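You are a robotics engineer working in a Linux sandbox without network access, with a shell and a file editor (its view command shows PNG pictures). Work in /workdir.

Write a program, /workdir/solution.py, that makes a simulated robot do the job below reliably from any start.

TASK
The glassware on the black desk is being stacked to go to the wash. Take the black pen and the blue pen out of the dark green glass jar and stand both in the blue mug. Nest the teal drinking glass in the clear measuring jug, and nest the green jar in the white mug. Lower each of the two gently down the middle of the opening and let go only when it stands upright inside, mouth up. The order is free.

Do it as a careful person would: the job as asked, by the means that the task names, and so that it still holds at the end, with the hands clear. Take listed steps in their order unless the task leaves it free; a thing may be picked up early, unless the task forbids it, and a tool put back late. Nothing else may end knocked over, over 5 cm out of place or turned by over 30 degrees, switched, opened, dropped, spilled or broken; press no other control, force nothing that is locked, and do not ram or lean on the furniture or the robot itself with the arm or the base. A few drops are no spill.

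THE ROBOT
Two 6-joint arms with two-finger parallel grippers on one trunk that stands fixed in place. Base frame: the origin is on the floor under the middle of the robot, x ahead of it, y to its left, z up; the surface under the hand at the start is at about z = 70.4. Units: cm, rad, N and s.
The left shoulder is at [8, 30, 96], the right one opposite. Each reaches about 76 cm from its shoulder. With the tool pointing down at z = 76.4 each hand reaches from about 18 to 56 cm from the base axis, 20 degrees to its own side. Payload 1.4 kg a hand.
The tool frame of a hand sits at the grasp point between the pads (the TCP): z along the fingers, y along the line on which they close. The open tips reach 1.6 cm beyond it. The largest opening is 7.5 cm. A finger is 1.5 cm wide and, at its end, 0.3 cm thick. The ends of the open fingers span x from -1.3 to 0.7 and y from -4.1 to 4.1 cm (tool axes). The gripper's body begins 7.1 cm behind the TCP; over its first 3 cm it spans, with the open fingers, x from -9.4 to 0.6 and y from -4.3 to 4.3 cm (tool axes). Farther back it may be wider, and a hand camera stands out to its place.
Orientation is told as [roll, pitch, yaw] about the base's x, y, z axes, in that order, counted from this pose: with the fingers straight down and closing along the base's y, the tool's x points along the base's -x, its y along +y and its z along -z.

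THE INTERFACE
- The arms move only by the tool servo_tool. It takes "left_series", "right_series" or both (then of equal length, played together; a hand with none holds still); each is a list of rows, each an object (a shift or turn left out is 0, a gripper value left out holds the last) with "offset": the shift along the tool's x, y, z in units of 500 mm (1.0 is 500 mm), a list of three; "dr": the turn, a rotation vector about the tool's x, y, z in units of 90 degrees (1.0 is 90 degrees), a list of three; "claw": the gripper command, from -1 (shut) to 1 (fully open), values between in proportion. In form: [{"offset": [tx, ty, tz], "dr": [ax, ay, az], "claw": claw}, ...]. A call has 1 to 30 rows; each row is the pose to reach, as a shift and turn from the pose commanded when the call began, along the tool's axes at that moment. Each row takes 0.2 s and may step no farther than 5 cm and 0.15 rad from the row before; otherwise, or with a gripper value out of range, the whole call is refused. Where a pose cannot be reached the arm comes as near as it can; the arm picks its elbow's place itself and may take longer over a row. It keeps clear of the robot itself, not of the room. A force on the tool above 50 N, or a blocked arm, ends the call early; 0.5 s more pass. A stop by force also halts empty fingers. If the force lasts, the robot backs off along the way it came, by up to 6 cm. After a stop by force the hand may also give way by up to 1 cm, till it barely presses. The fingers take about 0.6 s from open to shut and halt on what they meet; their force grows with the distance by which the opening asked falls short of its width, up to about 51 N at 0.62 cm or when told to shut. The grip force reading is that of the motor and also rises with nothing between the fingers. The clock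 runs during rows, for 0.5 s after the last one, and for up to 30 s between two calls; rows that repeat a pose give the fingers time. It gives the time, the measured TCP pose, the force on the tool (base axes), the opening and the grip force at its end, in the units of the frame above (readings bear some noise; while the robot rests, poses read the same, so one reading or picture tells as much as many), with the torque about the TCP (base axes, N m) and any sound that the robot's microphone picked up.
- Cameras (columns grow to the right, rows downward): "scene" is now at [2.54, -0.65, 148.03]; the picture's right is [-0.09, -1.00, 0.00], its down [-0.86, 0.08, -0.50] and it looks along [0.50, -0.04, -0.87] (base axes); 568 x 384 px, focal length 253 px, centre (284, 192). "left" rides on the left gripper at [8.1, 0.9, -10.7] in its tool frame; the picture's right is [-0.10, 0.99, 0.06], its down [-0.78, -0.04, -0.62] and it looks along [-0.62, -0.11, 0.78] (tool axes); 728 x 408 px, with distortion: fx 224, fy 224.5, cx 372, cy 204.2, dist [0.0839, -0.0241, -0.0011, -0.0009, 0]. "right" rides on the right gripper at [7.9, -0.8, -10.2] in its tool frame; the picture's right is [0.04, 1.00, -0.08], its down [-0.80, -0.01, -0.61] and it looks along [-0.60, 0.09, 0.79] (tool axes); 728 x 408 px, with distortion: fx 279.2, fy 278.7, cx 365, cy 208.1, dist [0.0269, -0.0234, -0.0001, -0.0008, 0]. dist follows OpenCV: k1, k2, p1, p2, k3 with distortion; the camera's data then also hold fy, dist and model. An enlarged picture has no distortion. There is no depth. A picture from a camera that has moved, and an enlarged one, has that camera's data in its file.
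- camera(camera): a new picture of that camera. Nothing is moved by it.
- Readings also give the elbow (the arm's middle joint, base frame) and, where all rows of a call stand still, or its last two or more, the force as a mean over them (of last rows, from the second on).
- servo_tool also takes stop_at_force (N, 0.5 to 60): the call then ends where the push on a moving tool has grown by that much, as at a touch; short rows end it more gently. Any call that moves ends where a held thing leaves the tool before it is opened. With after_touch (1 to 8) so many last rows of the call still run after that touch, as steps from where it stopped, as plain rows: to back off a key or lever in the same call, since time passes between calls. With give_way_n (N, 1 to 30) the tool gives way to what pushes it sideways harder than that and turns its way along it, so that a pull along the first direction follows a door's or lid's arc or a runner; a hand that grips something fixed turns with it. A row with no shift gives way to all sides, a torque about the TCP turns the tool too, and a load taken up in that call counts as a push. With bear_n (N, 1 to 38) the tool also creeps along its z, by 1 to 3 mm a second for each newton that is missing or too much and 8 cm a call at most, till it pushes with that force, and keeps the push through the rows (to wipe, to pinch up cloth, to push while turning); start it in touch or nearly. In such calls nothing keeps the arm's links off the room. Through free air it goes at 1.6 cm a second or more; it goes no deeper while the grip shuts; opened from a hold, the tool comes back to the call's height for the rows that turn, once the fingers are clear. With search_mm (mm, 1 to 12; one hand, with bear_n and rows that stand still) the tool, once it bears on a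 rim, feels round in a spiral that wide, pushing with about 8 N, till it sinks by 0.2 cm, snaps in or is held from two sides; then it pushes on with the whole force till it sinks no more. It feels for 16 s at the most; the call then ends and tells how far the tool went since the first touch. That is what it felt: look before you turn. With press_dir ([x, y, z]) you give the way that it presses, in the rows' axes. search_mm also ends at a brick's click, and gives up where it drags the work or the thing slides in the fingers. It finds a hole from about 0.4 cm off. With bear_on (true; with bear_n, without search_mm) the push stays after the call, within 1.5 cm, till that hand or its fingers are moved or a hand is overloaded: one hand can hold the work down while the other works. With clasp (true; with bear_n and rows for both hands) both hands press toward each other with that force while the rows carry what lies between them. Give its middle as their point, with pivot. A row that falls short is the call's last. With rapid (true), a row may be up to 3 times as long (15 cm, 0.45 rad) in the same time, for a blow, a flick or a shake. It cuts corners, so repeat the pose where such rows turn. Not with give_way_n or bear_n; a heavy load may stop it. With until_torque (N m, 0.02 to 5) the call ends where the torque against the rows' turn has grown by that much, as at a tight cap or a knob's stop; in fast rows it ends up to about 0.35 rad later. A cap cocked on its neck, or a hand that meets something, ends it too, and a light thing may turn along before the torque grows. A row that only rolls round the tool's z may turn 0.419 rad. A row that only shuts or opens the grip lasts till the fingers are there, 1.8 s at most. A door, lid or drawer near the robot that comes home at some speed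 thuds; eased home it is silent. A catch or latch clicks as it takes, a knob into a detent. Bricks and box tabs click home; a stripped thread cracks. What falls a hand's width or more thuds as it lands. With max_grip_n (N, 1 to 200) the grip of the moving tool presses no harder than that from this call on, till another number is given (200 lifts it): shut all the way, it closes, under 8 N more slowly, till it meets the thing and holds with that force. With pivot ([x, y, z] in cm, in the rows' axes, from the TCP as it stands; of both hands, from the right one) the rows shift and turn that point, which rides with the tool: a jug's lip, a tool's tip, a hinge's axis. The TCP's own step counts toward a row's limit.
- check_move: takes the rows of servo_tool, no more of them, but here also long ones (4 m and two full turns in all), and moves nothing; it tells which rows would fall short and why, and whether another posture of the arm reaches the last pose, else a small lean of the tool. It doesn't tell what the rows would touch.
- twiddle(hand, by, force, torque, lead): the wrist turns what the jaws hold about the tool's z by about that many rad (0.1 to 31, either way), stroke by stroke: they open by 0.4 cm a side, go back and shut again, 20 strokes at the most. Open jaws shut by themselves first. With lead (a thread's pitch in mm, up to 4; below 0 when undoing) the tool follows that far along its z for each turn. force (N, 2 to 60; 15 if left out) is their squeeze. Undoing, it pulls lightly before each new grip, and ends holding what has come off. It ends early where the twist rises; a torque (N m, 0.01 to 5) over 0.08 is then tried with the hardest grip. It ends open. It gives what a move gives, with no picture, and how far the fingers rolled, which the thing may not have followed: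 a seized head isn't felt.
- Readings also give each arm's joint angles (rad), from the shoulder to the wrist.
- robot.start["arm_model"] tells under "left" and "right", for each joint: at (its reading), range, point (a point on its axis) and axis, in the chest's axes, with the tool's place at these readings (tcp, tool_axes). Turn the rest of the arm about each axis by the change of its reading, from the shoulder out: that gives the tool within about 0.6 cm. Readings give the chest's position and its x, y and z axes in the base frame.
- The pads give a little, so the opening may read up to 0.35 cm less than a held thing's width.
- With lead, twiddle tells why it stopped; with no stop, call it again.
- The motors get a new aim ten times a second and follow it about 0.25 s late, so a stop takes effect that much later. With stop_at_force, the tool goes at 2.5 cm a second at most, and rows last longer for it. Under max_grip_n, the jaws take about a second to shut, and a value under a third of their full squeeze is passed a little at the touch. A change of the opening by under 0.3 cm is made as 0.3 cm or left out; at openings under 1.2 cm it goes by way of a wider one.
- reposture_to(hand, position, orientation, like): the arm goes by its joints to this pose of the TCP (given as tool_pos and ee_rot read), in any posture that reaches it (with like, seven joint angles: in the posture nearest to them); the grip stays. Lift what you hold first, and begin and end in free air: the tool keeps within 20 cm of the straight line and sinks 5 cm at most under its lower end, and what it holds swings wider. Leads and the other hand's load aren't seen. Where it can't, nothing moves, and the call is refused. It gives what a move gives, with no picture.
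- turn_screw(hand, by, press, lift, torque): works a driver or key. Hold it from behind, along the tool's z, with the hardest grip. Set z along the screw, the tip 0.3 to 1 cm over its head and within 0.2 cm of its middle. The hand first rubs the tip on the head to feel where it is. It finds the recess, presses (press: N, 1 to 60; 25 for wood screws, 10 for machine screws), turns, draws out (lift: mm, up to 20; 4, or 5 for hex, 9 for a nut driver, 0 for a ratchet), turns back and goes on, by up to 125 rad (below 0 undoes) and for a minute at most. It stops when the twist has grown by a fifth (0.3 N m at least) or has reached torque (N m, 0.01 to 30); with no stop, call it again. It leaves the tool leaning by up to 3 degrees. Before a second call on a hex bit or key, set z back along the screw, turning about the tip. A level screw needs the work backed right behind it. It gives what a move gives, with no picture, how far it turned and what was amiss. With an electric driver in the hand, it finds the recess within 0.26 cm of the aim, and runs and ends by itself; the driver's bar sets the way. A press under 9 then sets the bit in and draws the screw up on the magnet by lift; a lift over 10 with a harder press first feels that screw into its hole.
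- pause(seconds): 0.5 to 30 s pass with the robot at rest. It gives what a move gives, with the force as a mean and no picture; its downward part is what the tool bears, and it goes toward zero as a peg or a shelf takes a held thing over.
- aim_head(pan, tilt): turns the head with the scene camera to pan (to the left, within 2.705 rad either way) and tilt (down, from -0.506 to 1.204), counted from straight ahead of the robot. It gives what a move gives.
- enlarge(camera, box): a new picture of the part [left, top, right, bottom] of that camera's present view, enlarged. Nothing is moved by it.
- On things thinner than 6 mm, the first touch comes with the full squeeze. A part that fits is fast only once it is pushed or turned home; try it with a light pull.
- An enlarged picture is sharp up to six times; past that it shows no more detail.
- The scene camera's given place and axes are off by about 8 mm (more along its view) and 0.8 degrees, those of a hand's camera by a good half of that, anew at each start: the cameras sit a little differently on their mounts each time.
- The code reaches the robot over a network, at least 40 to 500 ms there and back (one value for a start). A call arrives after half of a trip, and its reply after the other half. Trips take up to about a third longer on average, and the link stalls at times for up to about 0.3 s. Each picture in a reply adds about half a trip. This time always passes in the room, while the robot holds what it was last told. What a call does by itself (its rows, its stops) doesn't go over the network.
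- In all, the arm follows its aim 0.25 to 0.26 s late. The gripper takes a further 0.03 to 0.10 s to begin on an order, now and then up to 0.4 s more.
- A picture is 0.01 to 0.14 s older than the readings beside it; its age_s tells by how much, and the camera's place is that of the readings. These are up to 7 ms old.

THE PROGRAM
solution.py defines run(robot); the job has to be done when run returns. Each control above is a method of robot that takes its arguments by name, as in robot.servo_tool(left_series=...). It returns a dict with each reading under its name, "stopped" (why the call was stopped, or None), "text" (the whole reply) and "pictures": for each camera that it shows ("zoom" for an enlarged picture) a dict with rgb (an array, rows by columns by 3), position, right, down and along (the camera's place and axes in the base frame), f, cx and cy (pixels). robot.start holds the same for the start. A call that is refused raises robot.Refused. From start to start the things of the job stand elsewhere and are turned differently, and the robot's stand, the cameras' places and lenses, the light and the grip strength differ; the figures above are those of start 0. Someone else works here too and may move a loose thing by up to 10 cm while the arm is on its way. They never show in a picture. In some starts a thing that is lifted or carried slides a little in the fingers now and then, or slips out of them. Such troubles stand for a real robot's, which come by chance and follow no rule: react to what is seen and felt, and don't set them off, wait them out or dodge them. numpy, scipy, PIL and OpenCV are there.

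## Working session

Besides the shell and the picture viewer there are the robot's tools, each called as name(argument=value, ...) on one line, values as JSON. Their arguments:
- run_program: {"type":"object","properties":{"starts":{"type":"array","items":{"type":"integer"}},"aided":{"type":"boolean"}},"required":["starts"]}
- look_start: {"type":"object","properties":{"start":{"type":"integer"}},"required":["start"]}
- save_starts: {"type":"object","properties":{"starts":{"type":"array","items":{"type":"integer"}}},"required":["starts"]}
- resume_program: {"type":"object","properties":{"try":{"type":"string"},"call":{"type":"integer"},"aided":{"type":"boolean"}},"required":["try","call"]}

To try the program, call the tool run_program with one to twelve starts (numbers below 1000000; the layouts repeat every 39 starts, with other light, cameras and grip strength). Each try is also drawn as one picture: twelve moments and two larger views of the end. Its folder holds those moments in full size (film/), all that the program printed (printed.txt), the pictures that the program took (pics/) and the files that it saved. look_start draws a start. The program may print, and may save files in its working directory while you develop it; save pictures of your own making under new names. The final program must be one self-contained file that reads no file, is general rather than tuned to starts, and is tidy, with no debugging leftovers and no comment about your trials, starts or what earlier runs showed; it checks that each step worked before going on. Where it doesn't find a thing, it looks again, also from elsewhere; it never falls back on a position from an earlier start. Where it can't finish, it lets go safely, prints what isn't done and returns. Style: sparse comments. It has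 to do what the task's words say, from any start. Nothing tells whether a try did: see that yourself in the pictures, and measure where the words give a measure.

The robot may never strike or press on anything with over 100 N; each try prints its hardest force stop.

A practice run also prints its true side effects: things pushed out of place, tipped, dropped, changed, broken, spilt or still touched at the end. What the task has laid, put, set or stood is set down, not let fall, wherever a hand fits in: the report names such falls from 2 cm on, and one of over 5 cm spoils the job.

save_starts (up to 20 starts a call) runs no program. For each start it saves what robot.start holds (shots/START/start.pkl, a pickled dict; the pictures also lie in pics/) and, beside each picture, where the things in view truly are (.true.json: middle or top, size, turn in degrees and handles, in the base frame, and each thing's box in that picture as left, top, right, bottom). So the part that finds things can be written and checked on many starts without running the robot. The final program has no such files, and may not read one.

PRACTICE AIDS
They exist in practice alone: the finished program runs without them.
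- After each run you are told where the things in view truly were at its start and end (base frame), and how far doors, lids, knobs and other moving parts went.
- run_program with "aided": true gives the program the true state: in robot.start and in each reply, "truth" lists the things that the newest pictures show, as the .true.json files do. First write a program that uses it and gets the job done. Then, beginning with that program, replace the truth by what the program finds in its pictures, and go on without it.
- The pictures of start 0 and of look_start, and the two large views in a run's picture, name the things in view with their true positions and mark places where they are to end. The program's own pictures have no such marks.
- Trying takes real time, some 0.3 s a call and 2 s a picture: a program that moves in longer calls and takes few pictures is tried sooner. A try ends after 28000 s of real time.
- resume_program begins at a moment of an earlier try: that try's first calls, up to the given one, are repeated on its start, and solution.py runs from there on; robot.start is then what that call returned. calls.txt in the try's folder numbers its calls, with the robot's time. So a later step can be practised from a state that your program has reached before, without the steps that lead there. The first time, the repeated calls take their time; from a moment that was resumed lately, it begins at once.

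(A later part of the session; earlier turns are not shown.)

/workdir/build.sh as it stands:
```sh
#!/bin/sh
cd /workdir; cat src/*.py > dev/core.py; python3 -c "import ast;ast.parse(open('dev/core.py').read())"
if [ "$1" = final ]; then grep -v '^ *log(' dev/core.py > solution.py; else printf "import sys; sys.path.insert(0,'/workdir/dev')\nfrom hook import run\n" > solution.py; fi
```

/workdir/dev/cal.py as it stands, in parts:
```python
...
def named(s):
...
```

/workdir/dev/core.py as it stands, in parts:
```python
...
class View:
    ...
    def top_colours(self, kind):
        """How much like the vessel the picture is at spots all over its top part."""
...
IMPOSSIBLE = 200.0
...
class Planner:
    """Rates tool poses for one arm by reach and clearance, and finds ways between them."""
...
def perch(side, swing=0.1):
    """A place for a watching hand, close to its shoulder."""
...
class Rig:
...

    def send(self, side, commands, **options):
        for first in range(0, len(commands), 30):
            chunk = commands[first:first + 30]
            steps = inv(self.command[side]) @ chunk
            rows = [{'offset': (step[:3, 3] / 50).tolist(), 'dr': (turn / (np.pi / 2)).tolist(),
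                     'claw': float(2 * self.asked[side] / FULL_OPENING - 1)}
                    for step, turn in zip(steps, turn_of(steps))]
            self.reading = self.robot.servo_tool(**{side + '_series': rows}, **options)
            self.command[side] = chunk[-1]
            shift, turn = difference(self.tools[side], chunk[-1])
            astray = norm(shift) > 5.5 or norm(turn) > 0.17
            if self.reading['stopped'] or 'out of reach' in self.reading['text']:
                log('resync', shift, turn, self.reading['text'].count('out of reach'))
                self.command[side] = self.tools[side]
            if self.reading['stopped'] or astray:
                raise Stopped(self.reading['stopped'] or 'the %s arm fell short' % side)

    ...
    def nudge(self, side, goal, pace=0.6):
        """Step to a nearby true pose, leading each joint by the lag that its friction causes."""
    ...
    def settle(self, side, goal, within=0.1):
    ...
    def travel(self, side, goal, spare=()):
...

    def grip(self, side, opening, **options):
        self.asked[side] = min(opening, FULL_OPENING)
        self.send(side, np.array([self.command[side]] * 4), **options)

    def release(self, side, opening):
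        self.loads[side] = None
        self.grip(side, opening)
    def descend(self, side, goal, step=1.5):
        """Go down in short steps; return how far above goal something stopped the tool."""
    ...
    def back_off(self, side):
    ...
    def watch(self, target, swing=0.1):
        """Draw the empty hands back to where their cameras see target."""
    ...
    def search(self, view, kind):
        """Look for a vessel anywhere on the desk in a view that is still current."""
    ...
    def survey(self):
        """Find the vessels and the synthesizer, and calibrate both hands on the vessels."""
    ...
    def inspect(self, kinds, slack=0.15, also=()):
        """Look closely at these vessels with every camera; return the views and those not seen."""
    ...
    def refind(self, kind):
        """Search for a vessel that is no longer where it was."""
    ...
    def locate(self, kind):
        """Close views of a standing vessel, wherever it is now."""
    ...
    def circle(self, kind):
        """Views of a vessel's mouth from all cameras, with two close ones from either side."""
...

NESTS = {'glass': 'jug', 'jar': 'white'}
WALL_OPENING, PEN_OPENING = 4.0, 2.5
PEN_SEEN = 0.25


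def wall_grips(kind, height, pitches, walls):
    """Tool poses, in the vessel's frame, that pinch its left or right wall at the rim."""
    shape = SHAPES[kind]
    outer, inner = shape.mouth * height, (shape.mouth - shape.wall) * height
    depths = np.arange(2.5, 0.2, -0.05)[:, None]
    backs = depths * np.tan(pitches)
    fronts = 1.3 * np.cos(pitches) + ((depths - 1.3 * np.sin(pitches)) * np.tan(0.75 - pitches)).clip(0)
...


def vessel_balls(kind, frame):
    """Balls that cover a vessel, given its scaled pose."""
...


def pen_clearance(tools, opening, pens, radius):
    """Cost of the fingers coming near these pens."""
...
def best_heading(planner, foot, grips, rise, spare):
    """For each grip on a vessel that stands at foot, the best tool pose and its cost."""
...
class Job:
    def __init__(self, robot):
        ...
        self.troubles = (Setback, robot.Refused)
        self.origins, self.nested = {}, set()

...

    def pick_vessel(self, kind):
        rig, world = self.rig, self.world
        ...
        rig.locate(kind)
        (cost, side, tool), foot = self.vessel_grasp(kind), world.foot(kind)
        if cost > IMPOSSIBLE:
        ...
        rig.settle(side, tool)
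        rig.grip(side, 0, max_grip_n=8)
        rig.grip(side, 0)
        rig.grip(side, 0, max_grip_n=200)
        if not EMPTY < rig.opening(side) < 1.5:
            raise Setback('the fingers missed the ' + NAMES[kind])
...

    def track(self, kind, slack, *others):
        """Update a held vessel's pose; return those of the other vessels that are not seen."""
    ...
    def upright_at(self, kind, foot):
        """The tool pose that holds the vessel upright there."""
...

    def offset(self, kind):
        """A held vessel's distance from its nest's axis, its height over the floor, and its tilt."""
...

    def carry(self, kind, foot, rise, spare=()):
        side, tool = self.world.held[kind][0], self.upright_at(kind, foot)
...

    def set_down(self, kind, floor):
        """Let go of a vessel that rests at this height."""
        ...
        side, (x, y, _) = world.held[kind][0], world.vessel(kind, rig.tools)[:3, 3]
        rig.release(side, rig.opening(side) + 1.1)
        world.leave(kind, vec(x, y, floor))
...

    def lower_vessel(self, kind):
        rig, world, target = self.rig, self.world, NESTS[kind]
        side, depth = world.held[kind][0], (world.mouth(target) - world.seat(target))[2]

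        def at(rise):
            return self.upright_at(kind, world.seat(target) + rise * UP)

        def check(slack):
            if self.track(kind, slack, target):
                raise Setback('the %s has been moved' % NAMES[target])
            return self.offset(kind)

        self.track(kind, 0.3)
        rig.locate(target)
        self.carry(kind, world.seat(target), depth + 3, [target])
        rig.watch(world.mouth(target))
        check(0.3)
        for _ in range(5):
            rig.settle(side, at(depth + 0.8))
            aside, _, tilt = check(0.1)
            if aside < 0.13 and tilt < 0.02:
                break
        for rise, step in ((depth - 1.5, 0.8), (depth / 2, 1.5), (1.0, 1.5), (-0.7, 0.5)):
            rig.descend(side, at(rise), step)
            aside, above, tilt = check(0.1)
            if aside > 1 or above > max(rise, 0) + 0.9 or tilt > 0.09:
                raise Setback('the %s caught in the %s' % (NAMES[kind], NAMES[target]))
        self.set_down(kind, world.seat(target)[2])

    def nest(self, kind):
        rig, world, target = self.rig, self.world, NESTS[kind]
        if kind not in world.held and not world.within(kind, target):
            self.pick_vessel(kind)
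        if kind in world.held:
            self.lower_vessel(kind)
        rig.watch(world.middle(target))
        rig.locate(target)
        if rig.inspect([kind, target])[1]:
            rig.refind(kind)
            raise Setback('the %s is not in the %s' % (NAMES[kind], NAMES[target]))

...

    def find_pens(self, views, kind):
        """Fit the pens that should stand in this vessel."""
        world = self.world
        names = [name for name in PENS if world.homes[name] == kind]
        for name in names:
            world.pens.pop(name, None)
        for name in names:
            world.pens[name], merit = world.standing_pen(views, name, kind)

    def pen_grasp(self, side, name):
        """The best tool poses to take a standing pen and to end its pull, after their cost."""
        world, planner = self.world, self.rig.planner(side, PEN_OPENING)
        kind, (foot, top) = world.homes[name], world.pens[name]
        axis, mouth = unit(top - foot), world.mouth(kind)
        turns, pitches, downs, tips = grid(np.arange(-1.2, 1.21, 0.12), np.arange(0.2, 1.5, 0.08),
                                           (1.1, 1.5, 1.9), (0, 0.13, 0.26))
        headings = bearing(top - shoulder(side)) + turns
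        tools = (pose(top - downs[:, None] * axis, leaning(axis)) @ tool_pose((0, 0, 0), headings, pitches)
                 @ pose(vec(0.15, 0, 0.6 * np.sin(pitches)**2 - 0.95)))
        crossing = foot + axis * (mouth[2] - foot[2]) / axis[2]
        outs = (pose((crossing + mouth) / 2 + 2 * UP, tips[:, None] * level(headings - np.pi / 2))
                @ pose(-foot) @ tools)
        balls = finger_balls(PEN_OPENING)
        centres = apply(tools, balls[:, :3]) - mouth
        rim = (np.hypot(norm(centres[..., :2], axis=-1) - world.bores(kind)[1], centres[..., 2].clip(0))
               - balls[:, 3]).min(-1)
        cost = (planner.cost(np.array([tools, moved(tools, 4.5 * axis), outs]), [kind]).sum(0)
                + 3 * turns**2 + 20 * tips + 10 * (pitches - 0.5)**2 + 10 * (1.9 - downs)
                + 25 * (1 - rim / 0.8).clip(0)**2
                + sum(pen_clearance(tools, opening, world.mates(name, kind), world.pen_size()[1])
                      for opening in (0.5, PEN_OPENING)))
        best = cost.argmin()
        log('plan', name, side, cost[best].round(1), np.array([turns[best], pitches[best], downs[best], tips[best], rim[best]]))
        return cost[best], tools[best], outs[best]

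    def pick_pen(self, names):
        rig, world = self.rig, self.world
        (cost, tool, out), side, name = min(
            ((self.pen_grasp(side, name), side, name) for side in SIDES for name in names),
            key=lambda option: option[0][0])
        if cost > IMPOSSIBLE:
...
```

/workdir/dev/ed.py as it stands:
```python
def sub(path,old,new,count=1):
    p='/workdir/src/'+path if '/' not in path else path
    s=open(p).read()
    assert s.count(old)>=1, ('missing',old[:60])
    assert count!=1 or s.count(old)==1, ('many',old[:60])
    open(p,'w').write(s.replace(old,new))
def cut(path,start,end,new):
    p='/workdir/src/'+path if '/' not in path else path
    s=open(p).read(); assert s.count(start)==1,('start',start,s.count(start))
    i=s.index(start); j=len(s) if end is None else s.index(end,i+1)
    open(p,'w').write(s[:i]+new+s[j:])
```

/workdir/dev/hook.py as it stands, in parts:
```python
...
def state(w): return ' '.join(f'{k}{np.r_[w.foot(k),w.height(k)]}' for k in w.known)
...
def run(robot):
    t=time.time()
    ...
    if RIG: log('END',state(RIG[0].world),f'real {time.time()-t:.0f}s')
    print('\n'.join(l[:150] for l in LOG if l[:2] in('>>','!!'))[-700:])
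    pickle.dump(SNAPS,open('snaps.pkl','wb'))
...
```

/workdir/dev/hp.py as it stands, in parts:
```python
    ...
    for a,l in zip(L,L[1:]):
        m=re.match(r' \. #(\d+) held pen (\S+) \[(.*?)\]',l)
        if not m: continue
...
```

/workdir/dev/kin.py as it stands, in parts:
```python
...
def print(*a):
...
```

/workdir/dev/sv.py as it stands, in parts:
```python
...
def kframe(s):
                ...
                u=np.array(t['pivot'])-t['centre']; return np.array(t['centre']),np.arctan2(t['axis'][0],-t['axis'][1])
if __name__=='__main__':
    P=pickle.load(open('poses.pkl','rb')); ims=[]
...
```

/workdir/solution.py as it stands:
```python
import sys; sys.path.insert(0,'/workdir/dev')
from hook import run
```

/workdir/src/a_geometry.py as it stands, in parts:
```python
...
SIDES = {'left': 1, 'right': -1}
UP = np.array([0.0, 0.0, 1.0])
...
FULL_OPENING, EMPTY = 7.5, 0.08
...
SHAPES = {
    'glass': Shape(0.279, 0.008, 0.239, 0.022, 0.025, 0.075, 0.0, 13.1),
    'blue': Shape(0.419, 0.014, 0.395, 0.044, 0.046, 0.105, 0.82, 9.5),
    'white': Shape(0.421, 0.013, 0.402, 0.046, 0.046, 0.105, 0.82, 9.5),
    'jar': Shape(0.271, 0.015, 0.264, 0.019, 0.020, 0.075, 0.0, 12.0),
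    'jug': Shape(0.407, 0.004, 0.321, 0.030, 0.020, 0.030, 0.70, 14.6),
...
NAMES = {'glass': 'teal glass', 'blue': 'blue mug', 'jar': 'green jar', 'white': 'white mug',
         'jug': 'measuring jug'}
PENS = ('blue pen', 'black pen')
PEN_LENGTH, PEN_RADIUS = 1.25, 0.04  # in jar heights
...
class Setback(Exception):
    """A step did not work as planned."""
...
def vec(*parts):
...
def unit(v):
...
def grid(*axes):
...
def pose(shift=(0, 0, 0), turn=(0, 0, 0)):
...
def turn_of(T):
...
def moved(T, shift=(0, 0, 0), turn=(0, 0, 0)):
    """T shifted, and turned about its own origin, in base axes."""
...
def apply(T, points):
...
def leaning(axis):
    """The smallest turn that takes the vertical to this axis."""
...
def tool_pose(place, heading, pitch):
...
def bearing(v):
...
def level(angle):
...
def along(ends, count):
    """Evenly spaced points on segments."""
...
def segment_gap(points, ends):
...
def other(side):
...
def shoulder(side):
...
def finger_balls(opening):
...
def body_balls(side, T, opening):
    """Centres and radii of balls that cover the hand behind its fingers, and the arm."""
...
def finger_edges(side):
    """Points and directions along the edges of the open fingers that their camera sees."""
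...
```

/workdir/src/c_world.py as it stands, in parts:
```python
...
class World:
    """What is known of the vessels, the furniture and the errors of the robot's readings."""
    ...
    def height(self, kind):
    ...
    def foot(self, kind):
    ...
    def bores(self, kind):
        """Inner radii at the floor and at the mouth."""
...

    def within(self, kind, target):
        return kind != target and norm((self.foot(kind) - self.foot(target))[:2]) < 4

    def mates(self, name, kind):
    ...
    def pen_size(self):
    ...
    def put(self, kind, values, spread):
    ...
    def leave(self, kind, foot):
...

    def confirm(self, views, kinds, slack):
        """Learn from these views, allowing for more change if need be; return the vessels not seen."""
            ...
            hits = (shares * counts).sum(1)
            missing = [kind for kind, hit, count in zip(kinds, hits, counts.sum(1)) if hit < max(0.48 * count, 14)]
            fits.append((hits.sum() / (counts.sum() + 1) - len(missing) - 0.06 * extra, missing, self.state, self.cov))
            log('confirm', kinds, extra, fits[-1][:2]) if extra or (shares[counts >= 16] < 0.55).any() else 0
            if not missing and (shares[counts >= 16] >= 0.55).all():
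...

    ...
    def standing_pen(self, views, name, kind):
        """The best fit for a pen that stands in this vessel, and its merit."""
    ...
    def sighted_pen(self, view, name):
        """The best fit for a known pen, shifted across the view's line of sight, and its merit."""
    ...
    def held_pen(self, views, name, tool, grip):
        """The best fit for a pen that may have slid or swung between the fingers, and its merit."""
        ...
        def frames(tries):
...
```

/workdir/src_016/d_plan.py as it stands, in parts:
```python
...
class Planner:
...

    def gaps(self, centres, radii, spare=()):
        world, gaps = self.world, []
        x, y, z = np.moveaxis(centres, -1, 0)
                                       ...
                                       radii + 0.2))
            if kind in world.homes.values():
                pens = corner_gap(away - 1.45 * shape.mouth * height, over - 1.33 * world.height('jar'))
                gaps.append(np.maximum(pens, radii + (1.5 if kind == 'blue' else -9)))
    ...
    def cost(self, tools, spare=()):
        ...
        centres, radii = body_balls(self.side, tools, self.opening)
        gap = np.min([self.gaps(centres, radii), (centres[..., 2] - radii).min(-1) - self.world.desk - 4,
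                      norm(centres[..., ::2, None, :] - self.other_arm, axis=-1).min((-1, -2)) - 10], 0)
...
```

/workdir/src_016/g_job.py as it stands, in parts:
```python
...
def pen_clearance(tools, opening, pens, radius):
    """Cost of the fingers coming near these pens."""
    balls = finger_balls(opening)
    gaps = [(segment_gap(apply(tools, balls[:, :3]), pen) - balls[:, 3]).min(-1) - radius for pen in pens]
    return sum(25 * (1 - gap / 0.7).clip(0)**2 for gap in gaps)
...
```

```bash
cd /workdir/dev && python3 - <<'E'
from ed import *
# ---- world: nested vessels are told by colour
sub('c_world.py',"""            missing = [kind for kind, hit, count in zip(kinds, hits, counts.sum(1)) if hit < max(0.48 * count, 14)]
""","""            missing = [kind for kind, hit, count in zip(kinds, hits, counts.sum(1))
                       if hit < max(0.48 * count, 14) and not self.shows_nested(views, kind)]
""")
sub('c_world.py',"""    def confirm(self, views, kinds, slack):""","""    def shows_nested(self, views, kind):
        \"\"\"A nest hides most of a vessel's outline, so there its colour has to do.\"\"\"
        if kind not in NESTS:
            return False
        way = views[-1].frames[kind][:3, 3] - self.mouth(NESTS[kind])
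        colours = np.concatenate([view.top_colours(kind) for view in views])
        return norm(way[:2]) < 2.5 and way[2] < 0 and colours.sum() > 0.35 * len(colours)

    def confirm(self, views, kinds, slack):""")
sub('c_world.py',"""    def within(self, kind, target):
        return kind != target and norm((self.foot(kind) - self.foot(target))[:2]) < 4
""","""    def nested(self, kind):
        return kind not in self.held and norm((self.foot(kind) - self.foot(NESTS[kind]))[:2]) < 4
""")
sub('a_geometry.py',"PENS = ('blue pen'","NESTS = {'glass': 'jug', 'jar': 'white'}\nPENS = ('blue pen'")
# ---- rig: ramped closing
sub('e_rig.py',"""    def send(self, side, commands, **options):
        for first in range(0, len(commands), 30):
            chunk = commands[first:first + 30]
            steps = inv(self.command[side]) @ chunk
            rows = [{'offset': (step[:3, 3] / 50).tolist(), 'dr': (turn / (np.pi / 2)).tolist(),
                     'claw': float(2 * self.asked[side] / FULL_OPENING - 1)}
                    for step, turn in zip(steps, turn_of(steps))]
""","""    def send(self, side, commands, openings=(), **options):
        openings = np.r_[openings, np.full(len(commands), self.asked[side])]
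        for first in range(0, len(commands), 30):
            chunk = commands[first:first + 30]
            steps = inv(self.command[side]) @ chunk
            rows = [{'offset': (step[:3, 3] / 50).tolist(), 'dr': (turn / (np.pi / 2)).tolist(),
                     'claw': float(2 * opening / FULL_OPENING - 1)}
                    for step, turn, opening in zip(steps, turn_of(steps), openings[first:])]
""")
sub('e_rig.py',"""    def grip(self, side, opening, **options):
        self.asked[side] = min(opening, FULL_OPENING)
        self.send(side, np.array([self.command[side]] * 4), **options)
""","""    def grip(self, side, opening, **options):
        \"\"\"Move the fingers; they close by degrees, so that what they meet can give way.\"\"\"
        ramp = np.arange(opening, self.asked[side], 0.5)[::-1]
        self.asked[side] = min(opening, FULL_OPENING)
        self.send(side, np.array([self.command[side]] * (len(ramp) + 4)), ramp, **options)
""")
# ---- job
sub('g_job.py',"NESTS = {'glass': 'jug', 'jar': 'white'}\n","")
cut('g_job.py',"def wall_grips(","def vessel_balls(",'''def wall_grips(kind, height, pitches, walls, depths):
    """Tool poses, in the vessel's frame, that pinch its left or right wall at most this deep."""
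    shape = SHAPES[kind]
    outer, inner = shape.mouth * height, (shape.mouth - shape.wall) * height
    depths = np.linspace(1, 0.1, 45)[:, None] * depths
    backs = depths * np.tan(pitches)
    fronts = 1.3 * np.cos(pitches) + ((depths - 1.3 * np.sin(pitches)) * np.tan(0.75 - pitches)).clip(0)
    # The inner finger spans a chord of the rim; squeezed on a long one, the vessel would swing.
    deepest = (backs + fronts < 1.2 * inner).argmax(0), np.arange(len(pitches))
    back, front, depth = backs[deepest], fronts[deepest], depths[deepest]
    middle = (outer + np.sqrt(inner**2 - (back + front)**2 / 4)) / 2
    return (pose(vec(0, walls * middle, height), vec(-walls * (shape.mouth - shape.foot), 0, 0))
            @ tool_pose(vec((back - front) / 2, 0, -depth), 0, pitches) @ pose((-0.5, 0, -1.6)))


''')
cut('g_job.py',"        self.origins, self.nested = {}, set()","    def pick_vessel(",'''        self.origins, self.pen_grip, self.done = {}, None, set()

    # Vessels

    def dodge(self, kind, tools):
        """The shift that the fingers need to clear the nest's rim, for tools that seat the vessel."""
        world, edges = self.world, finger_edges('left')[0]
        points = apply(tools, edges - np.sign(edges) * (0, FULL_OPENING / 2 - 0.6, 0)) - world.mouth(NESTS[kind])
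        excess = (norm(points[..., :2], axis=-1) - world.bores(NESTS[kind])[1]) * (points[..., 2] < 0.2)
        worst = np.take_along_axis(points, excess.argmax(-1)[..., None, None], -2)[..., 0, :]
        return -unit(worst * (1, 1, 0)) * excess.max(-1, keepdims=True).clip(0)

    def vessel_grasp(self, kind):
        """The best hand and tool pose to take a vessel for its nest, after their cost."""
        world, target, options = self.world, NESTS[kind], []
        pitches, walls, depths = grid(np.arange(0.1, 1.41, 0.05), (1, -1), (2.4, 2.0, 1.6, 1.25))
        grips = wall_grips(kind, world.height(kind), pitches, walls, depths)
        dodges = norm(self.dodge(kind, pose(world.seat(target)) @ grips), axis=1)
        awkward = (25 * (pitches - 0.4)**2 + 150 * (pitches - 0.95).clip(0)**2 + 15 * (2.4 - depths)**2
                   + 50 * dodges**2)
        for side in SIDES:
            planner = self.rig.planner(side, WALL_OPENING, laden=False)
            tools, cost = best_heading(planner, world.foot(kind), grips, 4, [kind])
            cost += (awkward + pen_clearance(tools, WALL_OPENING, world.mates(None, kind), world.pen_size()[1])
                     + best_heading(planner, world.seat(target), grips, world.height(target) + 1.5, [kind, target])[1])
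            options.append((cost.min(), side, tools[cost.argmin()]))
            log('plan', kind, side, cost.min().round(1), pitches[cost.argmin()].round(2), walls[cost.argmin()], depths[cost.argmin()], dodges[cost.argmin()].round(2))
        return min(options, key=lambda option: option[0])

''')
sub('g_job.py',"""        rig.grip(side, 0, max_grip_n=8)
        rig.grip(side, 0)
        rig.grip(side, 0, max_grip_n=200)
""","""        rig.grip(side, 0, max_grip_n=200)
""")
sub('g_job.py',"rig.release(side, rig.opening(side) + 1.1)","rig.release(side, rig.opening(side) + 1)")
cut('g_job.py',"    def offset(self, kind):","    def carry(","")
cut('g_job.py',"    def lower_vessel(","    # Pens",'''    def lower_vessel(self, kind):
        rig, world, target = self.rig, self.world, NESTS[kind]
        side, depth = world.held[kind][0], (world.mouth(target) - world.seat(target))[2]

        def at(rise):
            seated = self.upright_at(kind, world.seat(target))
            return moved(seated, rise * UP + (rise < 2) * self.dodge(kind, seated).clip(-0.8, 0.8))

        def check(slack):
            """The vessel's distance from the nest's axis, its height over the floor, and its tilt."""
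            if self.track(kind, slack, target):
                raise Setback('the %s has been moved' % NAMES[target])
            vessel = world.vessel(kind, rig.tools)
            way = vessel[:3, 3] - world.seat(target)
            return norm(way[:2]), way[2], norm(leaning(vessel[:3, 2]))

        self.track(kind, 0.3)
        rig.locate(target)
        self.carry(kind, world.seat(target), depth + 2.5, [target])
        rig.watch(world.mouth(target))
        check(0.3)
        for count in range(5):
            rig.settle(side, at(depth + 0.8))
            aside, _, tilt = check(0.1)
            if aside < (0.3 if target == 'jug' else 0.11) + 0.02 * count and tilt < 0.025:
                break
        for rise, step in ((depth - 1.5, 0.8), (depth / 2, 1.5), (1.0, 1.5), (-0.35, 0.5)):
            rig.descend(side, at(rise), step)
            aside, above, tilt = check(0.1)
            if aside > 1 + (rise < 2) or above > max(rise, 0) + 0.9 or tilt > 0.1:
                raise Setback('the %s caught in the %s' % (NAMES[kind], NAMES[target]))
        if above > 0.2:
            rig.descend(side, at(-0.35), 0.5)
        self.set_down(kind, world.seat(target)[2])

    def nest(self, kind):
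        rig, world, target = self.rig, self.world, NESTS[kind]
        self.done.discard(kind)
        if kind not in world.held and not world.nested(kind):
            self.pick_vessel(kind)
        if kind in world.held:
            self.lower_vessel(kind)
        rig.watch(world.middle(target))
        offset = world.foot(kind) - world.foot(target)
        views = rig.locate(target)
        world.leave(kind, world.foot(target) + offset)
        if world.confirm(views, [kind], 0.15):
            rig.refind(kind)
            raise Setback('the %s is not in the %s' % (NAMES[kind], NAMES[target]))
        self.done.add(kind)

''')
cut('g_job.py',"    def find_pens(","    def pick_pen(",'''    def find_pens(self, views, kind):
        """Fit the pens that should stand in this vessel; return those that are not seen there."""
        world, merits = self.world, {}
        names = [name for name in PENS if world.homes[name] == kind]
        for name in names:
            world.pens.pop(name, None)
        for name in names:
            world.pens[name], merits[name] = world.standing_pen(views, name, kind)
        return [name for name in names if merits[name] < PEN_SEEN]

    def pen_grasp(self, side, name):
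        """The best tool poses to take a standing pen and draw it out, after their cost."""
        world, planner = self.world, self.rig.planner(side, PEN_OPENING)
        kind, (foot, top) = world.homes[name], world.pens[name]
        axis, mouth, slopes = unit(top - foot), world.mouth(kind), np.arange(0.1, 1.95, 0.1)
        turns, picks, downs, tips = grid(np.arange(-1.2, 1.21, 0.15), np.arange(len(slopes)),
                                         (1.1, 1.5, 1.9), (0, 0.15, 0.3, 0.45))
        headings, pitches = bearing(top - shoulder(side)) + turns, slopes[picks]
        tools = (pose(top - downs[:, None] * axis, leaning(axis)) @ tool_pose((0, 0, 0), headings, pitches)
                 @ pose(vec(0.15, 0, 0.6 * np.sin(pitches)**2 - 0.95)))
        inside = axis * (mouth[2] - foot[2]) / axis[2]
        # On its way out the pen may tip toward the arm, which then need not reach so far.
        pull = np.array([pose(foot + inside + part / 2 * (mouth - foot - inside),
                              part * tips[:, None] * level(headings - np.pi / 2))
                         @ pose(part * (inside + 2 * axis) - foot - inside) @ tools
                         for part in (0, 0.2, 0.45, 0.7, 1)])
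        balls = finger_balls(PEN_OPENING)
        centres = apply(tools, balls[:, :3]) - mouth
        rim = (np.hypot(norm(centres[..., :2], axis=-1) - world.bores(kind)[1], centres[..., 2].clip(0))
               - balls[:, 3]).min(-1)
        stands = [best_heading(planner, world.seat('blue'), pose((-4 * lean, 0, 0), (0, lean, 0))
                               @ tool_pose((norm(top - foot) - 1.5) * UP, 0, slopes),
                               world.height('blue') + 2, ['blue'])[1] for lean in PEN_LEANS]
        cost = (planner.cost(np.array([tools, moved(tools, 4 * axis), pull[-1]]), [kind]).sum(0)
                + np.min(stands, 0)[picks] + 3 * turns**2 + 20 * tips + 10 * (pitches - 0.5)**2
                + 10 * (1.9 - downs) + 25 * (1 - rim / 0.8).clip(0)**2
                + sum(pen_clearance(tools, opening, world.mates(name, kind), world.pen_size()[1])
                      for opening in (0.5, PEN_OPENING)))
        best = cost.argmin()
        log('plan', name, side, cost[best].round(1), np.array([turns[best], pitches[best], downs[best], tips[best], rim[best]]))
        return cost[best], pull[:, best]

''')
sub('g_job.py',"PEN_SEEN = 0.25\n","PEN_SEEN, PEN_LEANS = 0.25, (0.17, 0.33, 0.48)\n")
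E
cat > feas.py <<'E'
import sys,numpy as np,time,re,glob,pickle
import core as C
from cal import named
from sv import kframe
np.set_printoptions(precision=2,suppress=True,linewidth=200)
OUT=[]
C.log=lambda *a:OUT.append(a)
def world(s):
    w=C.World()
    for f in sorted(glob.glob('/workdir/runs/*_start*/log.txt'))[::-1]:
        if int(re.search(r'start(\d+)',f)[1])%39==s and kframe(s) is None:
            l=[x for x in open(f) if x.startswith('SYNTH (')]
            if l:
                v=[np.array(x.replace(',',' ').split(),float) for x in re.findall(r'\[(.*?)\]',l[0])]; K=v[0]; yaw=float(re.search(r'float64\((.*?)\)',l[0])[1]); break
    else: K,yaw=kframe(s)
    N=named(s); w.state[w.at['desk']]=N[0][1][2]
    for k,p,h in N: w.put(k,[p[0],p[1],0,0,0,h],[0]*6); w.known.append(k)
    w.synth=C.pose((K[0],K[1],w.desk),(0,0,yaw))
    return w
class Stub:
    def __init__(s,w): s.world=w; s.loads=dict(left=None,right=None)
    def planner(s,side,opening=None,laden=True): return C.Planner(s.world,side,C.tool_pose(C.perch(C.other(side)),0,.6),opening or 1,s.loads[side] if laden else None)
def job(s):
    j=C.Job.__new__(C.Job); j.world=world(s); j.rig=Stub(j.world); return j
if __name__=='__main__':
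  for s in (map(int,sys.argv[2:]) if sys.argv[2:] else range(39)):
    try: j=job(s); w=j.world; assert len(w.known)==5
    except Exception as e: print(s,'no truth'); continue
    line=f'{s:2d}'; t=time.time()
    def ves(kind):
        OUT.clear(); c,side,tool=j.vessel_grasp(kind); o=[o for o in OUT if o[2]==side][0]
        return ' | %s %s %3.0f p%.2f d%.1f o%.1f'%(kind[0],side[0],c,o[4],o[6],o[7])
    line+=ves('glass')
    if sys.argv[1]=='v': print(line+ves('jar')); continue
    L,r=w.pen_size(); f=w.seat('jar'); u=C.unit((f-C.shoulder(min(C.SIDES,key=lambda s:C.norm(f-C.shoulder(s)))))*(1,1,0)); n=np.cross(C.UP,u)
    w.pens={'blue pen':np.array([f,f+L*C.UP])+1.5*u+1.3*n,'black pen':np.array([f-2*u,f-2*u+L*C.unit(C.UP+.38*u)])-.5*n}
    for name in C.PENS:
        OUT.clear()
        (c,pull),side=min(((j.pen_grasp(side,name),side) for side in C.SIDES),key=lambda o:o[0][0]); o=[o[4] for o in OUT if o[2]==side][0]
        line+=f' | {side[0]} {c:3.0f} p{o[1]:.1f} t{o[3]:.1f}'
        j.pen_grip=C.apply(C.inv(pull[0]),w.pens.pop(name)); w.homes[name]=side; T=j.pen_stand(side,name,'blue'); w.homes[name]='blue'; w.pens[name]=C.apply(T,j.pen_grip)
        line+=' put %3.0f l%.1f'%(OUT[-1][1],OUT[-1][4])
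    print(line+ves('jar'),flush=True)
E
python3 - <<'E'
from ed import *
cut('g_job.py',"    def pick_pen(",None,'''    def pick_pen(self, kind):
        """Draw the handier pen out of this vessel."""
        rig, world = self.rig, self.world
        (cost, (tool, *pull)), side, name = min(
            ((self.pen_grasp(side, name), side, name) for side in SIDES for name in PENS
             if world.homes[name] == kind), key=lambda option: option[0][0])
        if cost > IMPOSSIBLE:
            raise Setback('the %s is out of reach' % name)
        planned = world.pens[name]
        lift = 4 * unit(planned[1] - planned[0])
        rig.asked[side] = PEN_OPENING
        rig.travel(side, moved(tool, lift), [kind])
        rig.settle(side, moved(tool, lift), 0.3)
        views, missing = rig.inspect([kind], 0.3)
        if missing:
            raise Setback('the %s has been moved' % NAMES[kind])
        ends, merit = world.sighted_pen(views[-1], name)
        shift = (ends[1] - planned[1]) * (merit > PEN_SEEN)
        if norm(shift) > 1.3:
            raise Setback('the %s has moved' % name)
        tool = moved(tool, shift)
        rig.settle(side, moved(tool, lift))
        if rig.descend(side, tool) > 0.7:
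            raise Setback('the fingers met something over the ' + name)
        rig.settle(side, tool)
        self.take_pen(side, name)
        for stage in pull:
            rig.nudge(side, moved(stage, shift), pace=1.0)

    def take_pen(self, side, name):
        rig, world = self.rig, self.world
        rig.grip(side, 0, max_grip_n=25)
        if not 0.35 < rig.opening(side) < 1.45:
            raise Setback('the fingers missed the ' + name)
        self.pen_grip = apply(inv(rig.tool(side)), world.pens.pop(name)) * (1, 0, 1)
        world.homes[name], rig.loads[side] = side, np.c_[along(self.pen_grip, 8), np.ones(8)]

    def pen_stand(self, side, name, kind):
        """The best tool pose that stands the held pen in a vessel, leaning out of the way to the jar."""
        world, planner, grip = self.world, self.rig.planner(side, PEN_OPENING), self.pen_grip
        seat, radius, mates = world.seat(kind), world.pen_size()[1], world.mates(name, kind)
        turns, ways, leans = grid(np.arange(-1.2, 1.21, 0.12), np.arange(16) * np.pi / 8, PEN_LEANS)
        down, depth, (floor, mouth) = grip[0] - grip[1], (world.mouth(kind) - seat)[2], world.bores(kind) - radius
        offsets = np.minimum(mouth - 0.6 - depth * np.tan(leans), 0.8)
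        tools = (pose(seat + offsets[:, None] * level(ways), leans[:, None] * level(ways + np.pi / 2))
                 @ tool_pose((0, 0, 0), bearing(seat - shoulder(side)) + turns, np.arctan2(down[0], down[2]))
                 @ pose(-grip[0]))
        cost = (planner.cost(np.array([tools, moved(tools, (depth + 3) * UP)]), [kind]).sum(0)
                + 3 * turns**2 + 30 * leans + IMPOSSIBLE * (offsets < -floor)
                + pen_clearance(tools, PEN_OPENING, mates, radius))
        pens = apply(tools, along(grip, 12))
        for mate in mates:
            swept = np.concatenate([pens + rise * UP for rise in (0, 3, 6, 9, 12)], 1)
            cost += 40 * (1 - segment_gap(swept, mate).min(1) / 2).clip(0)**2
        if not world.nested('jar'):
            centres, radii = body_balls(*self.vessel_grasp('jar')[1:], WALL_OPENING)
            resting = pens[:, 7:] + 1.5 * level(ways)[:, None]
            cost += 30 * (1 - (norm(resting[:, :, None] - centres, axis=-1) - radii).min((1, 2)) / 5).clip(0)**2
        log('stand', cost.min().round(1), turns[cost.argmin()].round(2), ways[cost.argmin()].round(2), leans[cost.argmin()])
        return tools[cost.argmin()]

    def stand_pen(self, name, kind):
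        rig, world, side = self.rig, self.world, self.world.homes[name]
        self.find_pens(rig.locate(kind), kind)
        seat, tool = world.seat(kind), self.pen_stand(side, name, kind)
        rise = world.mouth(kind) - seat + 3 * UP
        rig.travel(side, moved(tool, rise), [kind])
        rig.watch(world.mouth(kind))
        views, missing = rig.inspect([kind], 0.3, apply(rig.tool(side), self.pen_grip))
        if missing or norm(world.seat(kind) - seat) > 2:
            raise Setback('the %s has been moved' % NAMES[kind])
        if rig.opening(side) < EMPTY:
            raise Setback('the %s slipped out' % name)
        ends, merit = world.held_pen(views, name, rig.tool(side), self.pen_grip)
        slips, axis = apply(inv(rig.tool(side)), ends) - self.pen_grip, unit(np.diff(self.pen_grip, axis=0))
        slips = (slips - slips @ axis.T * axis) * (merit > PEN_SEEN)
        self.pen_grip = self.pen_grip + slips
        log('held pen', merit, slips.ravel(), rig.opening(side))
        if norm(slips[0]) > 2.5:
            raise Setback('the %s has swung in the fingers' % name)
        tool = moved(tool, world.seat(kind) - seat) @ pose(-0.7 * slips[0] - 0.3 * slips[1])
        rig.settle(side, moved(tool, rise), 0.2)
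        short = rig.descend(side, moved(tool, 0.8 * UP), 2.5)
        if short > 2.5:
            raise Setback('the %s met something on its way down' % name)
        if not short:
            rig.descend(side, moved(tool, -0.4 * UP), 0.7)
        rig.release(side, PEN_OPENING)
        world.homes[name], world.pens[name] = kind, apply(tool, self.pen_grip)
        rig.nudge(side, rig.tool(side) @ pose(5 * axis[0]))

    def move_pens(self):
        rig, world = self.rig, self.world
        self.done -= set(PENS)
        while True:
            for name in PENS:
                if world.homes[name] in SIDES:
                    self.stand_pen(name, 'blue')
            if 'blue' in world.homes.values():
                rig.watch(world.mouth('blue'))
                unseen = self.find_pens(rig.locate('blue'), 'blue') and self.find_pens(rig.circle('blue'), 'blue')
                self.done |= {name for name in PENS if world.homes[name] == 'blue' and name not in unseen}
            kinds = set(world.homes.values()) - {'blue'}
            if not kinds:
                return
            kind = kinds.pop()
            self.find_pens(rig.circle(kind), kind)
            self.pick_pen(kind)

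    # The whole

    def recover(self):
        """Note what has left the fingers, and lift the hands clear."""
        rig, world = self.rig, self.world
        for side in SIDES:
            if rig.asked[side] == 0:
                rig.grip(side, 0)
                if rig.loads[side] is None or rig.opening(side) < EMPTY:
                    rig.release(side, rig.opening(side) + 1.5)
                    for kind in list(world.held):
                        world.leave(kind, vec(*world.vessel(kind, rig.tools)[:2, 3], world.desk))
                        if world.nested(kind):
                            world.leave(kind, world.seat(NESTS[kind]))
                    world.homes = {name: 'jar' if home == side else home for name, home in world.homes.items()}
            rig.back_off(side)

    def put_back(self):
        """Return what is still held to where it came from."""
        rig, world = self.rig, self.world
        for kind, (side, _) in list(world.held.items()):
            self.carry(kind, self.origins[kind], 4)
            rig.descend(side, self.upright_at(kind, self.origins[kind] - 0.4 * UP), 0.8)
            self.set_down(kind, world.desk)
        for name in PENS:
            if world.homes[name] in SIDES:
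                self.stand_pen(name, 'jar')

    def attempt(self, step, *things):
        for _ in range(5):
            try:
                if self.shaken:
                    self.recover()
                self.shaken = False
                return step(*things)
            except self.troubles as trouble:
                print(trouble)
                self.shaken = True
        if step != self.put_back:
            self.attempt(self.put_back)

    def work(self):
        self.shaken = False
        self.rig.survey()
        self.attempt(self.nest, 'glass')
        self.attempt(self.move_pens)
        self.attempt(self.nest, 'jar')
        self.attempt(self.move_pens)
        self.attempt(self.nest, 'glass')


def run(robot):
    job = Job(robot)
    job.work()
    undone = [NAMES.get(thing, thing) for thing in (*PENS, *NESTS) if thing not in job.done]
    print('Not done: ' + ', '.join(undone) if undone else 'Done.')
''')
E
sh ../build.sh; time python3 feas.py v
```

```text
 0 | g r   2 p0.35 d2.4 o0.0 | j l 253 p1.00 d2.4 o0.0
 1 | g l   3 p0.45 d2.4 o0.0 | j l 271 p1.05 d2.4 o0.0
 2 | g r   2 p0.35 d2.4 o0.0 | j l  20 p0.40 d2.0 o0.0
 3 | g r   1 p0.35 d2.4 o0.0 | j l  32 p0.60 d1.6 o0.0
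 4 | g r   4 p0.55 d2.4 o0.0 | j l 265 p1.00 d2.4 o0.0
 5 | g r   2 p0.35 d2.4 o0.0 | j l  31 p0.50 d1.6 o0.0
 6 | g r   7 p0.65 d2.0 o0.0 | j l 295 p1.25 d2.4 o0.0
 7 | g r   2 p0.45 d2.4 o0.0 | j l 271 p0.95 d1.6 o0.0
 8 | g r   6 p0.60 d2.4 o0.0 | j l 270 p1.10 d2.4 o0.0
9 no truth
10 | g r   3 p0.50 d2.4 o0.0 | j l 292 p1.15 d2.4 o0.0
11 | g l  53 p1.00 d1.2 o0.5 | j l  51 p0.65 d1.2 o0.0
12 | g r   1 p0.35 d2.4 o0.0 | j l  29 p0.55 d1.6 o0.0
13 | g r   2 p0.35 d2.4 o0.0 | j l  42 p0.60 d1.2 o0.0
14 | g r   2 p0.35 d2.4 o0.0 | j l 255 p1.10 d2.4 o0.0
15 | g r   2 p0.35 d2.4 o0.0 | j l  29 p0.60 d1.6 o0.0
16 | g l  10 p0.70 d2.0 o0.0 | j l  26 p0.45 d1.6 o0.0
17 no truth
18 | g r   3 p0.50 d2.4 o0.0 | j l  38 p0.60 d1.2 o0.0
19 | g r   1 p0.35 d2.4 o0.0 | j l  49 p0.75 d1.2 o0.0
20 no truth
21 | g r   3 p0.45 d2.4 o0.0 | j r 256 p0.95 d2.4 o0.0
22 | g r   2 p0.35 d2.4 o0.0 | j l  37 p0.55 d1.6 o0.0
23 | g r   1 p0.35 d2.4 o0.0 | j l  25 p0.50 d2.0 o0.0
24 | g r   2 p0.35 d2.4 o0.0 | j l  47 p0.60 d1.6 o0.0
25 | g r   2 p0.40 d2.4 o0.0 | j l 254 p0.85 d1.6 o0.0
26 | g l   1 p0.40 d2.4 o0.0 | j l  28 p0.35 d2.0 o0.0
27 | g r   3 p0.50 d2.4 o0.0 | j l 279 p1.10 d2.4 o0.0
28 | g r   1 p0.35 d2.4 o0.0 | j l  31 p0.45 d2.0 o0.0
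29 | g r   2 p0.35 d2.4 o0.0 | j l 273 p1.05 d2.4 o0.0
30 | g r  93 p1.05 d1.2 o0.8 | j l  43 p0.65 d1.2 o0.0
31 | g r   2 p0.35 d2.4 o0.0 | j l  30 p0.65 d1.6 o0.0
32 | g r   2 p0.45 d2.4 o0.0 | j l 283 p1.10 d2.4 o0.0
33 | g r   1 p0.35 d2.4 o0.0 | j l 251 p0.95 d2.4 o0.0
34 | g r   2 p0.40 d2.4 o0.0 | j l 265 p0.95 d1.6 o0.0
35 | g l   2 p0.35 d2.4 o0.0 | j l  18 p0.25 d2.0 o0.0
36 | g r   4 p0.55 d2.4 o0.0 | j l 286 p1.25 d2.4 o0.0
37 | g r   2 p0.40 d2.4 o0.0 | j l 268 p1.10 d2.4 o0.0
38 | g r   1 p0.35 d2.4 o0.0 | j l 245 p0.95 d2.4 o0.0
real	0m57.420s
user	0m47.724s
sys	0m9.820s
```

```bash
cd /workdir/dev && python3 - <<'E'
from ed import *
sub('g_job.py',"""            cost += (awkward + pen_clearance(tools, WALL_OPENING, world.mates(None, kind), world.pen_size()[1])
                     + best_heading(planner, world.seat(target), grips, world.height(target) + 1.5, [kind, target])[1])
""","""            cost += awkward + best_heading(planner, world.seat(target), grips, world.height(target) + 1.5,
                                           [kind, target])[1]
""")
E
sh ../build.sh; export OMP_NUM_THREADS=1; time (python3 feas.py a $(seq 0 2 38) > /tmp/f1 & python3 feas.py a $(seq 1 2 38) > /tmp/f2; wait); sort -n /tmp/f1 /tmp/f2 | cut -d'|' -f1,3-
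```

```text
 0 | l  68 p1.2 t0.1 put   5 l0.2 | l 265 p1.6 t0.1 put  25 l0.5 | j l  12 p1.00 d2.4 o0.0
 1 | l  71 p1.2 t0.1 put   5 l0.2 | l 282 p1.6 t0.3 put  15 l0.2 | j l  23 p1.10 d2.4 o0.0
 2 | l  18 p0.8 t0.0 put   5 l0.2 | l  39 p1.1 t0.1 put  12 l0.2 | j l   4 p0.40 d2.4 o0.0
 3 | l  77 p1.2 t0.1 put   6 l0.2 | l  40 p1.2 t0.1 put  12 l0.2 | j l  10 p0.60 d2.4 o0.0
 4 | l  44 p1.2 t0.1 put   6 l0.2 | r 266 p1.4 t0.3 put  13 l0.2 | j l  16 p1.05 d2.4 o0.0
 5 | l  44 p0.8 t0.0 put   5 l0.2 | l  35 p1.1 t0.1 put  10 l0.2 | j l   8 p0.55 d2.4 o0.0
 6 | l 257 p1.4 t0.1 put   6 l0.2 | l 624 p1.9 t0.5 put  41 l0.5 | j l  54 p1.35 d2.4 o0.0
 7 | l  49 p1.1 t0.1 put   5 l0.2 | l 270 p1.6 t0.3 put  14 l0.2 | j l  15 p1.00 d2.4 o0.0
 8 | l  50 p1.2 t0.1 put   6 l0.2 | r 292 p1.6 t0.3 put  24 l0.2 | j r  33 p1.20 d2.4 o0.0
9 no truth
10 | l 246 p1.3 t0.1 put   5 l0.2 | l 336 p1.8 t0.3 put  42 l0.2 | j l  41 p1.10 d2.4 o0.0
11 | l  23 p0.8 t0.1 put   5 l0.2 | l  51 p1.3 t0.3 put  11 l0.2 | j l  12 p0.70 d2.4 o0.0
12 | l  32 p1.0 t0.0 put   5 l0.2 | l  30 p1.1 t0.1 put   9 l0.2 | j l   3 p0.55 d2.4 o0.0
13 | l 246 p1.3 t0.0 put   5 l0.2 | l  38 p1.3 t0.1 put  10 l0.2 | j l   8 p0.60 d2.4 o0.0
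14 | l  89 p1.2 t0.1 put   5 l0.2 | l 300 p1.7 t0.1 put  26 l0.5 | j l  19 p1.10 d2.4 o0.0
15 | l  50 p1.0 t0.1 put   6 l0.2 | l  34 p1.1 t0.1 put  20 l0.2 | j l  14 p0.60 d2.4 o0.0
16 | l  48 p1.1 t0.1 put   5 l0.2 | l  34 p1.1 t0.1 put  11 l0.2 | j l   1 p0.45 d2.4 o0.0
17 no truth
18 | l  21 p0.8 t0.1 put   5 l0.2 | l  39 p1.2 t0.3 put  14 l0.2 | j l   8 p0.80 d2.4 o0.0
19 | l  67 p1.1 t0.3 put   5 l0.2 | l  52 p1.4 t0.1 put  18 l0.2 | j l  13 p0.80 d2.4 o0.0
20 no truth
21 | r  41 p1.1 t0.1 put   5 l0.2 | r 506 p1.5 t0.5 put  17 l0.2 | j r  16 p1.00 d2.4 o0.0
22 | l  32 p0.7 t0.1 put   5 l0.2 | l  51 p1.2 t0.1 put  12 l0.2 | j l  11 p0.60 d2.4 o0.0
23 | l  67 p1.1 t0.1 put   7 l0.2 | l 297 p1.3 t0.3 put  26 l0.2 | j l  13 p0.60 d2.4 o0.0
24 | l  29 p0.9 t0.0 put   5 l0.2 | l 512 p1.3 t0.5 put  13 l0.2 | j l  20 p0.90 d2.4 o0.0
25 | l  39 p1.0 t0.1 put   5 l0.2 | l 259 p1.5 t0.1 put  24 l0.2 | j l  21 p0.90 d2.4 o0.0
26 | l  32 p1.0 t0.0 put   6 l0.2 | l  70 p1.2 t0.1 put  18 l0.2 | j l  14 p0.35 d2.4 o0.0
27 | l  44 p1.2 t0.1 put   5 l0.2 | l 300 p1.7 t0.3 put  24 l0.2 | j l  23 p1.10 d2.4 o0.0
28 | l  77 p1.1 t0.1 put   5 l0.2 | l  45 p1.2 t0.1 put  15 l0.2 | j l  13 p0.55 d2.4 o0.0
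29 | l  50 p1.2 t0.1 put   5 l0.2 | l 289 p1.7 t0.1 put  28 l0.5 | j l  28 p1.05 d2.4 o0.0
30 | l  31 p0.8 t0.1 put   5 l0.2 | l  37 p1.2 t0.3 put  10 l0.2 | j l   7 p0.65 d2.4 o0.0
31 | l  51 p0.9 t0.0 put   6 l0.2 | l  67 p1.4 t0.3 put  21 l0.2 | j l   6 p0.75 d2.4 o0.0
32 | l  35 p1.2 t0.1 put   5 l0.2 | l 296 p1.7 t0.3 put  19 l0.2 | j l  25 p1.05 d2.4 o0.0
33 | l  70 p1.1 t0.0 put   5 l0.2 | l 273 p1.6 t0.1 put  26 l0.5 | j l  21 p0.95 d2.4 o0.0
34 | l  50 p1.1 t0.1 put   5 l0.2 | l 276 p1.6 t0.3 put  27 l0.2 | j l  22 p0.95 d2.4 o0.0
35 | l  45 p0.8 t0.1 put   5 l0.2 | l  18 p0.8 t0.1 put   7 l0.2 | j l   3 p0.30 d2.4 o0.0
36 | l 260 p1.4 t0.1 put   6 l0.2 | l 575 p1.9 t0.5 put  44 l0.5 | j l  49 p1.30 d2.4 o0.0
37 | l  64 p1.2 t0.1 put   5 l0.2 | l 285 p1.7 t0.3 put  24 l0.5 | j l  21 p1.10 d2.4 o0.0
38 | l  68 p1.1 t0.1 put   8 l0.2 | l 283 p1.5 t0.1 put  47 l0.2 | j l  32 p0.95 d2.4 o0.0
real	1m27.784s
user	2m31.065s
sys	0m15.517s
```

```bash
cd /workdir/dev && python3 - <<'E'
from ed import *
sub('d_plan.py',"""    def gaps(self, centres, radii, spare=()):
""","""    def gaps(self, centres, radii, spare=(), bare=()):
        \"\"\"The least clearance of these balls, leaving out the spared vessels and the pens of the bare ones.\"\"\"
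""")
sub('d_plan.py',"            if kind in world.homes.values():\n","            if kind in world.homes.values() and kind not in bare:\n")
sub('d_plan.py',"""        gap = np.min([self.gaps(centres, radii), (centres[..., 2] - radii).min(-1) - self.world.desk - 4,""","""        gap = np.min([self.gaps(centres, radii, (), spare), (centres[..., 2] - radii).min(-1) - self.world.desk - 4,""")
sub('g_job.py',"""    \"\"\"Cost of the fingers coming near these pens.\"\"\"
    balls = finger_balls(opening)
""","""    \"\"\"Cost of the fingers or their rail coming near these pens.\"\"\"
    balls = np.vstack([finger_balls(opening), vec(-0.7, np.arange(-3, 4, 1.5), -7, 1.3), (-0.7, 0, -5, 1.3)])
""")
E
sh ../build.sh; export OMP_NUM_THREADS=1; time (python3 feas.py a 0 1 4 6 8 10 13 > /tmp/f1 & python3 feas.py a 21 23 24 27 36 38 3 > /tmp/f2; wait); sort -n /tmp/f1 /tmp/f2 | cut -d'|' -f1,3-
```

```text
 0 | l  48 p1.3 t0.0 put   5 l0.2 | l  30 p1.6 t0.1 put  20 l0.5 | j l  12 p1.00 d2.4 o0.0
 1 | l  31 p1.4 t0.1 put   5 l0.2 | l  36 p1.7 t0.3 put  24 l0.5 | j l  23 p1.10 d2.4 o0.0
 3 | l  74 p1.4 t0.1 put   6 l0.2 | l  28 p1.2 t0.1 put   8 l0.2 | j l  10 p0.60 d2.4 o0.0
 4 | l  36 p1.3 t0.1 put   6 l0.2 | r  39 p1.5 t0.3 put  10 l0.2 | j l  16 p1.05 d2.4 o0.0
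 6 | l  17 p1.5 t0.1 put   8 l0.2 | l 325 p1.9 t0.5 put  35 l0.5 | j l  54 p1.35 d2.4 o0.0
 8 | l  34 p1.3 t0.1 put   7 l0.2 | r  56 p1.6 t0.5 put  24 l0.2 | j r  33 p1.20 d2.4 o0.0
10 | l  27 p1.3 t0.1 put   5 l0.2 | l  78 p1.8 t0.3 put  37 l0.2 | j l  41 p1.10 d2.4 o0.0
13 | l  21 p1.3 t0.0 put   5 l0.2 | l  15 p1.3 t0.1 put   6 l0.2 | j l   8 p0.60 d2.4 o0.0
21 | r  35 p1.2 t0.1 put   5 l0.2 | r 496 p1.6 t0.5 put  20 l0.5 | j r  16 p1.00 d2.4 o0.0
23 | l  67 p1.1 t0.1 put   7 l0.2 | l 285 p1.4 t0.3 put  26 l0.5 | j l  12 p0.60 d2.4 o0.0
24 | l  29 p0.9 t0.0 put   5 l0.2 | l 296 p1.4 t0.3 put  16 l0.2 | j l  20 p0.90 d2.4 o0.0
27 | l  25 p1.3 t0.1 put   5 l0.2 | l  42 p1.7 t0.3 put  26 l0.5 | j l  23 p1.10 d2.4 o0.0
36 | l  30 p1.4 t0.1 put   5 l0.2 | l 524 p1.9 t0.5 put  36 l0.5 | j l  49 p1.30 d2.4 o0.0
38 | l  68 p1.1 t0.1 put   8 l0.2 | l 279 p1.5 t0.1 put  46 l0.5 | j l  31 p0.95 d2.4 o0.0
real	0m27.879s
user	0m50.438s
sys	0m4.176s
```

```bash
cd /workdir/dev && python3 - <<'E'
from ed import *
sub('g_job.py',"""            cost += awkward + best_heading(planner, world.seat(target), grips, world.height(target) + 1.5,
                                           [kind, target])[1]
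""","""            cost += awkward + pen_clearance(tools, WALL_OPENING, pens, world.pen_size()[1])
            cost += best_heading(planner, world.seat(target), grips, world.height(target) + 1.5, [kind, target])[1]
""")
sub('g_job.py',"    def vessel_grasp(self, kind):","    def vessel_grasp(self, kind, pens=()):")
sub('g_job.py',"self.vessel_grasp(kind), world.foot(kind)","self.vessel_grasp(kind, world.mates(None, kind)), world.foot(kind)")
cut('g_job.py',"        self.attempt(self.nest, 'glass')\n        self.attempt(self.move_pens)\n        self.attempt(self.nest, 'jar')","def run(","""        # The second round checks that all still holds, and takes up what is left.
        for _ in range(2):
            self.attempt(self.nest, 'glass')
            self.attempt(self.move_pens)
            self.attempt(self.nest, 'jar')


""")
E
sh ../build.sh; sed -i 's/\[-700:\])/[-450:])/; s/l\[:150\]/l[:90]/' hook.py; python3 -m pyflakes core.py 2>/dev/null | grep -v "'log'" | head
```

```text
(no output)
```

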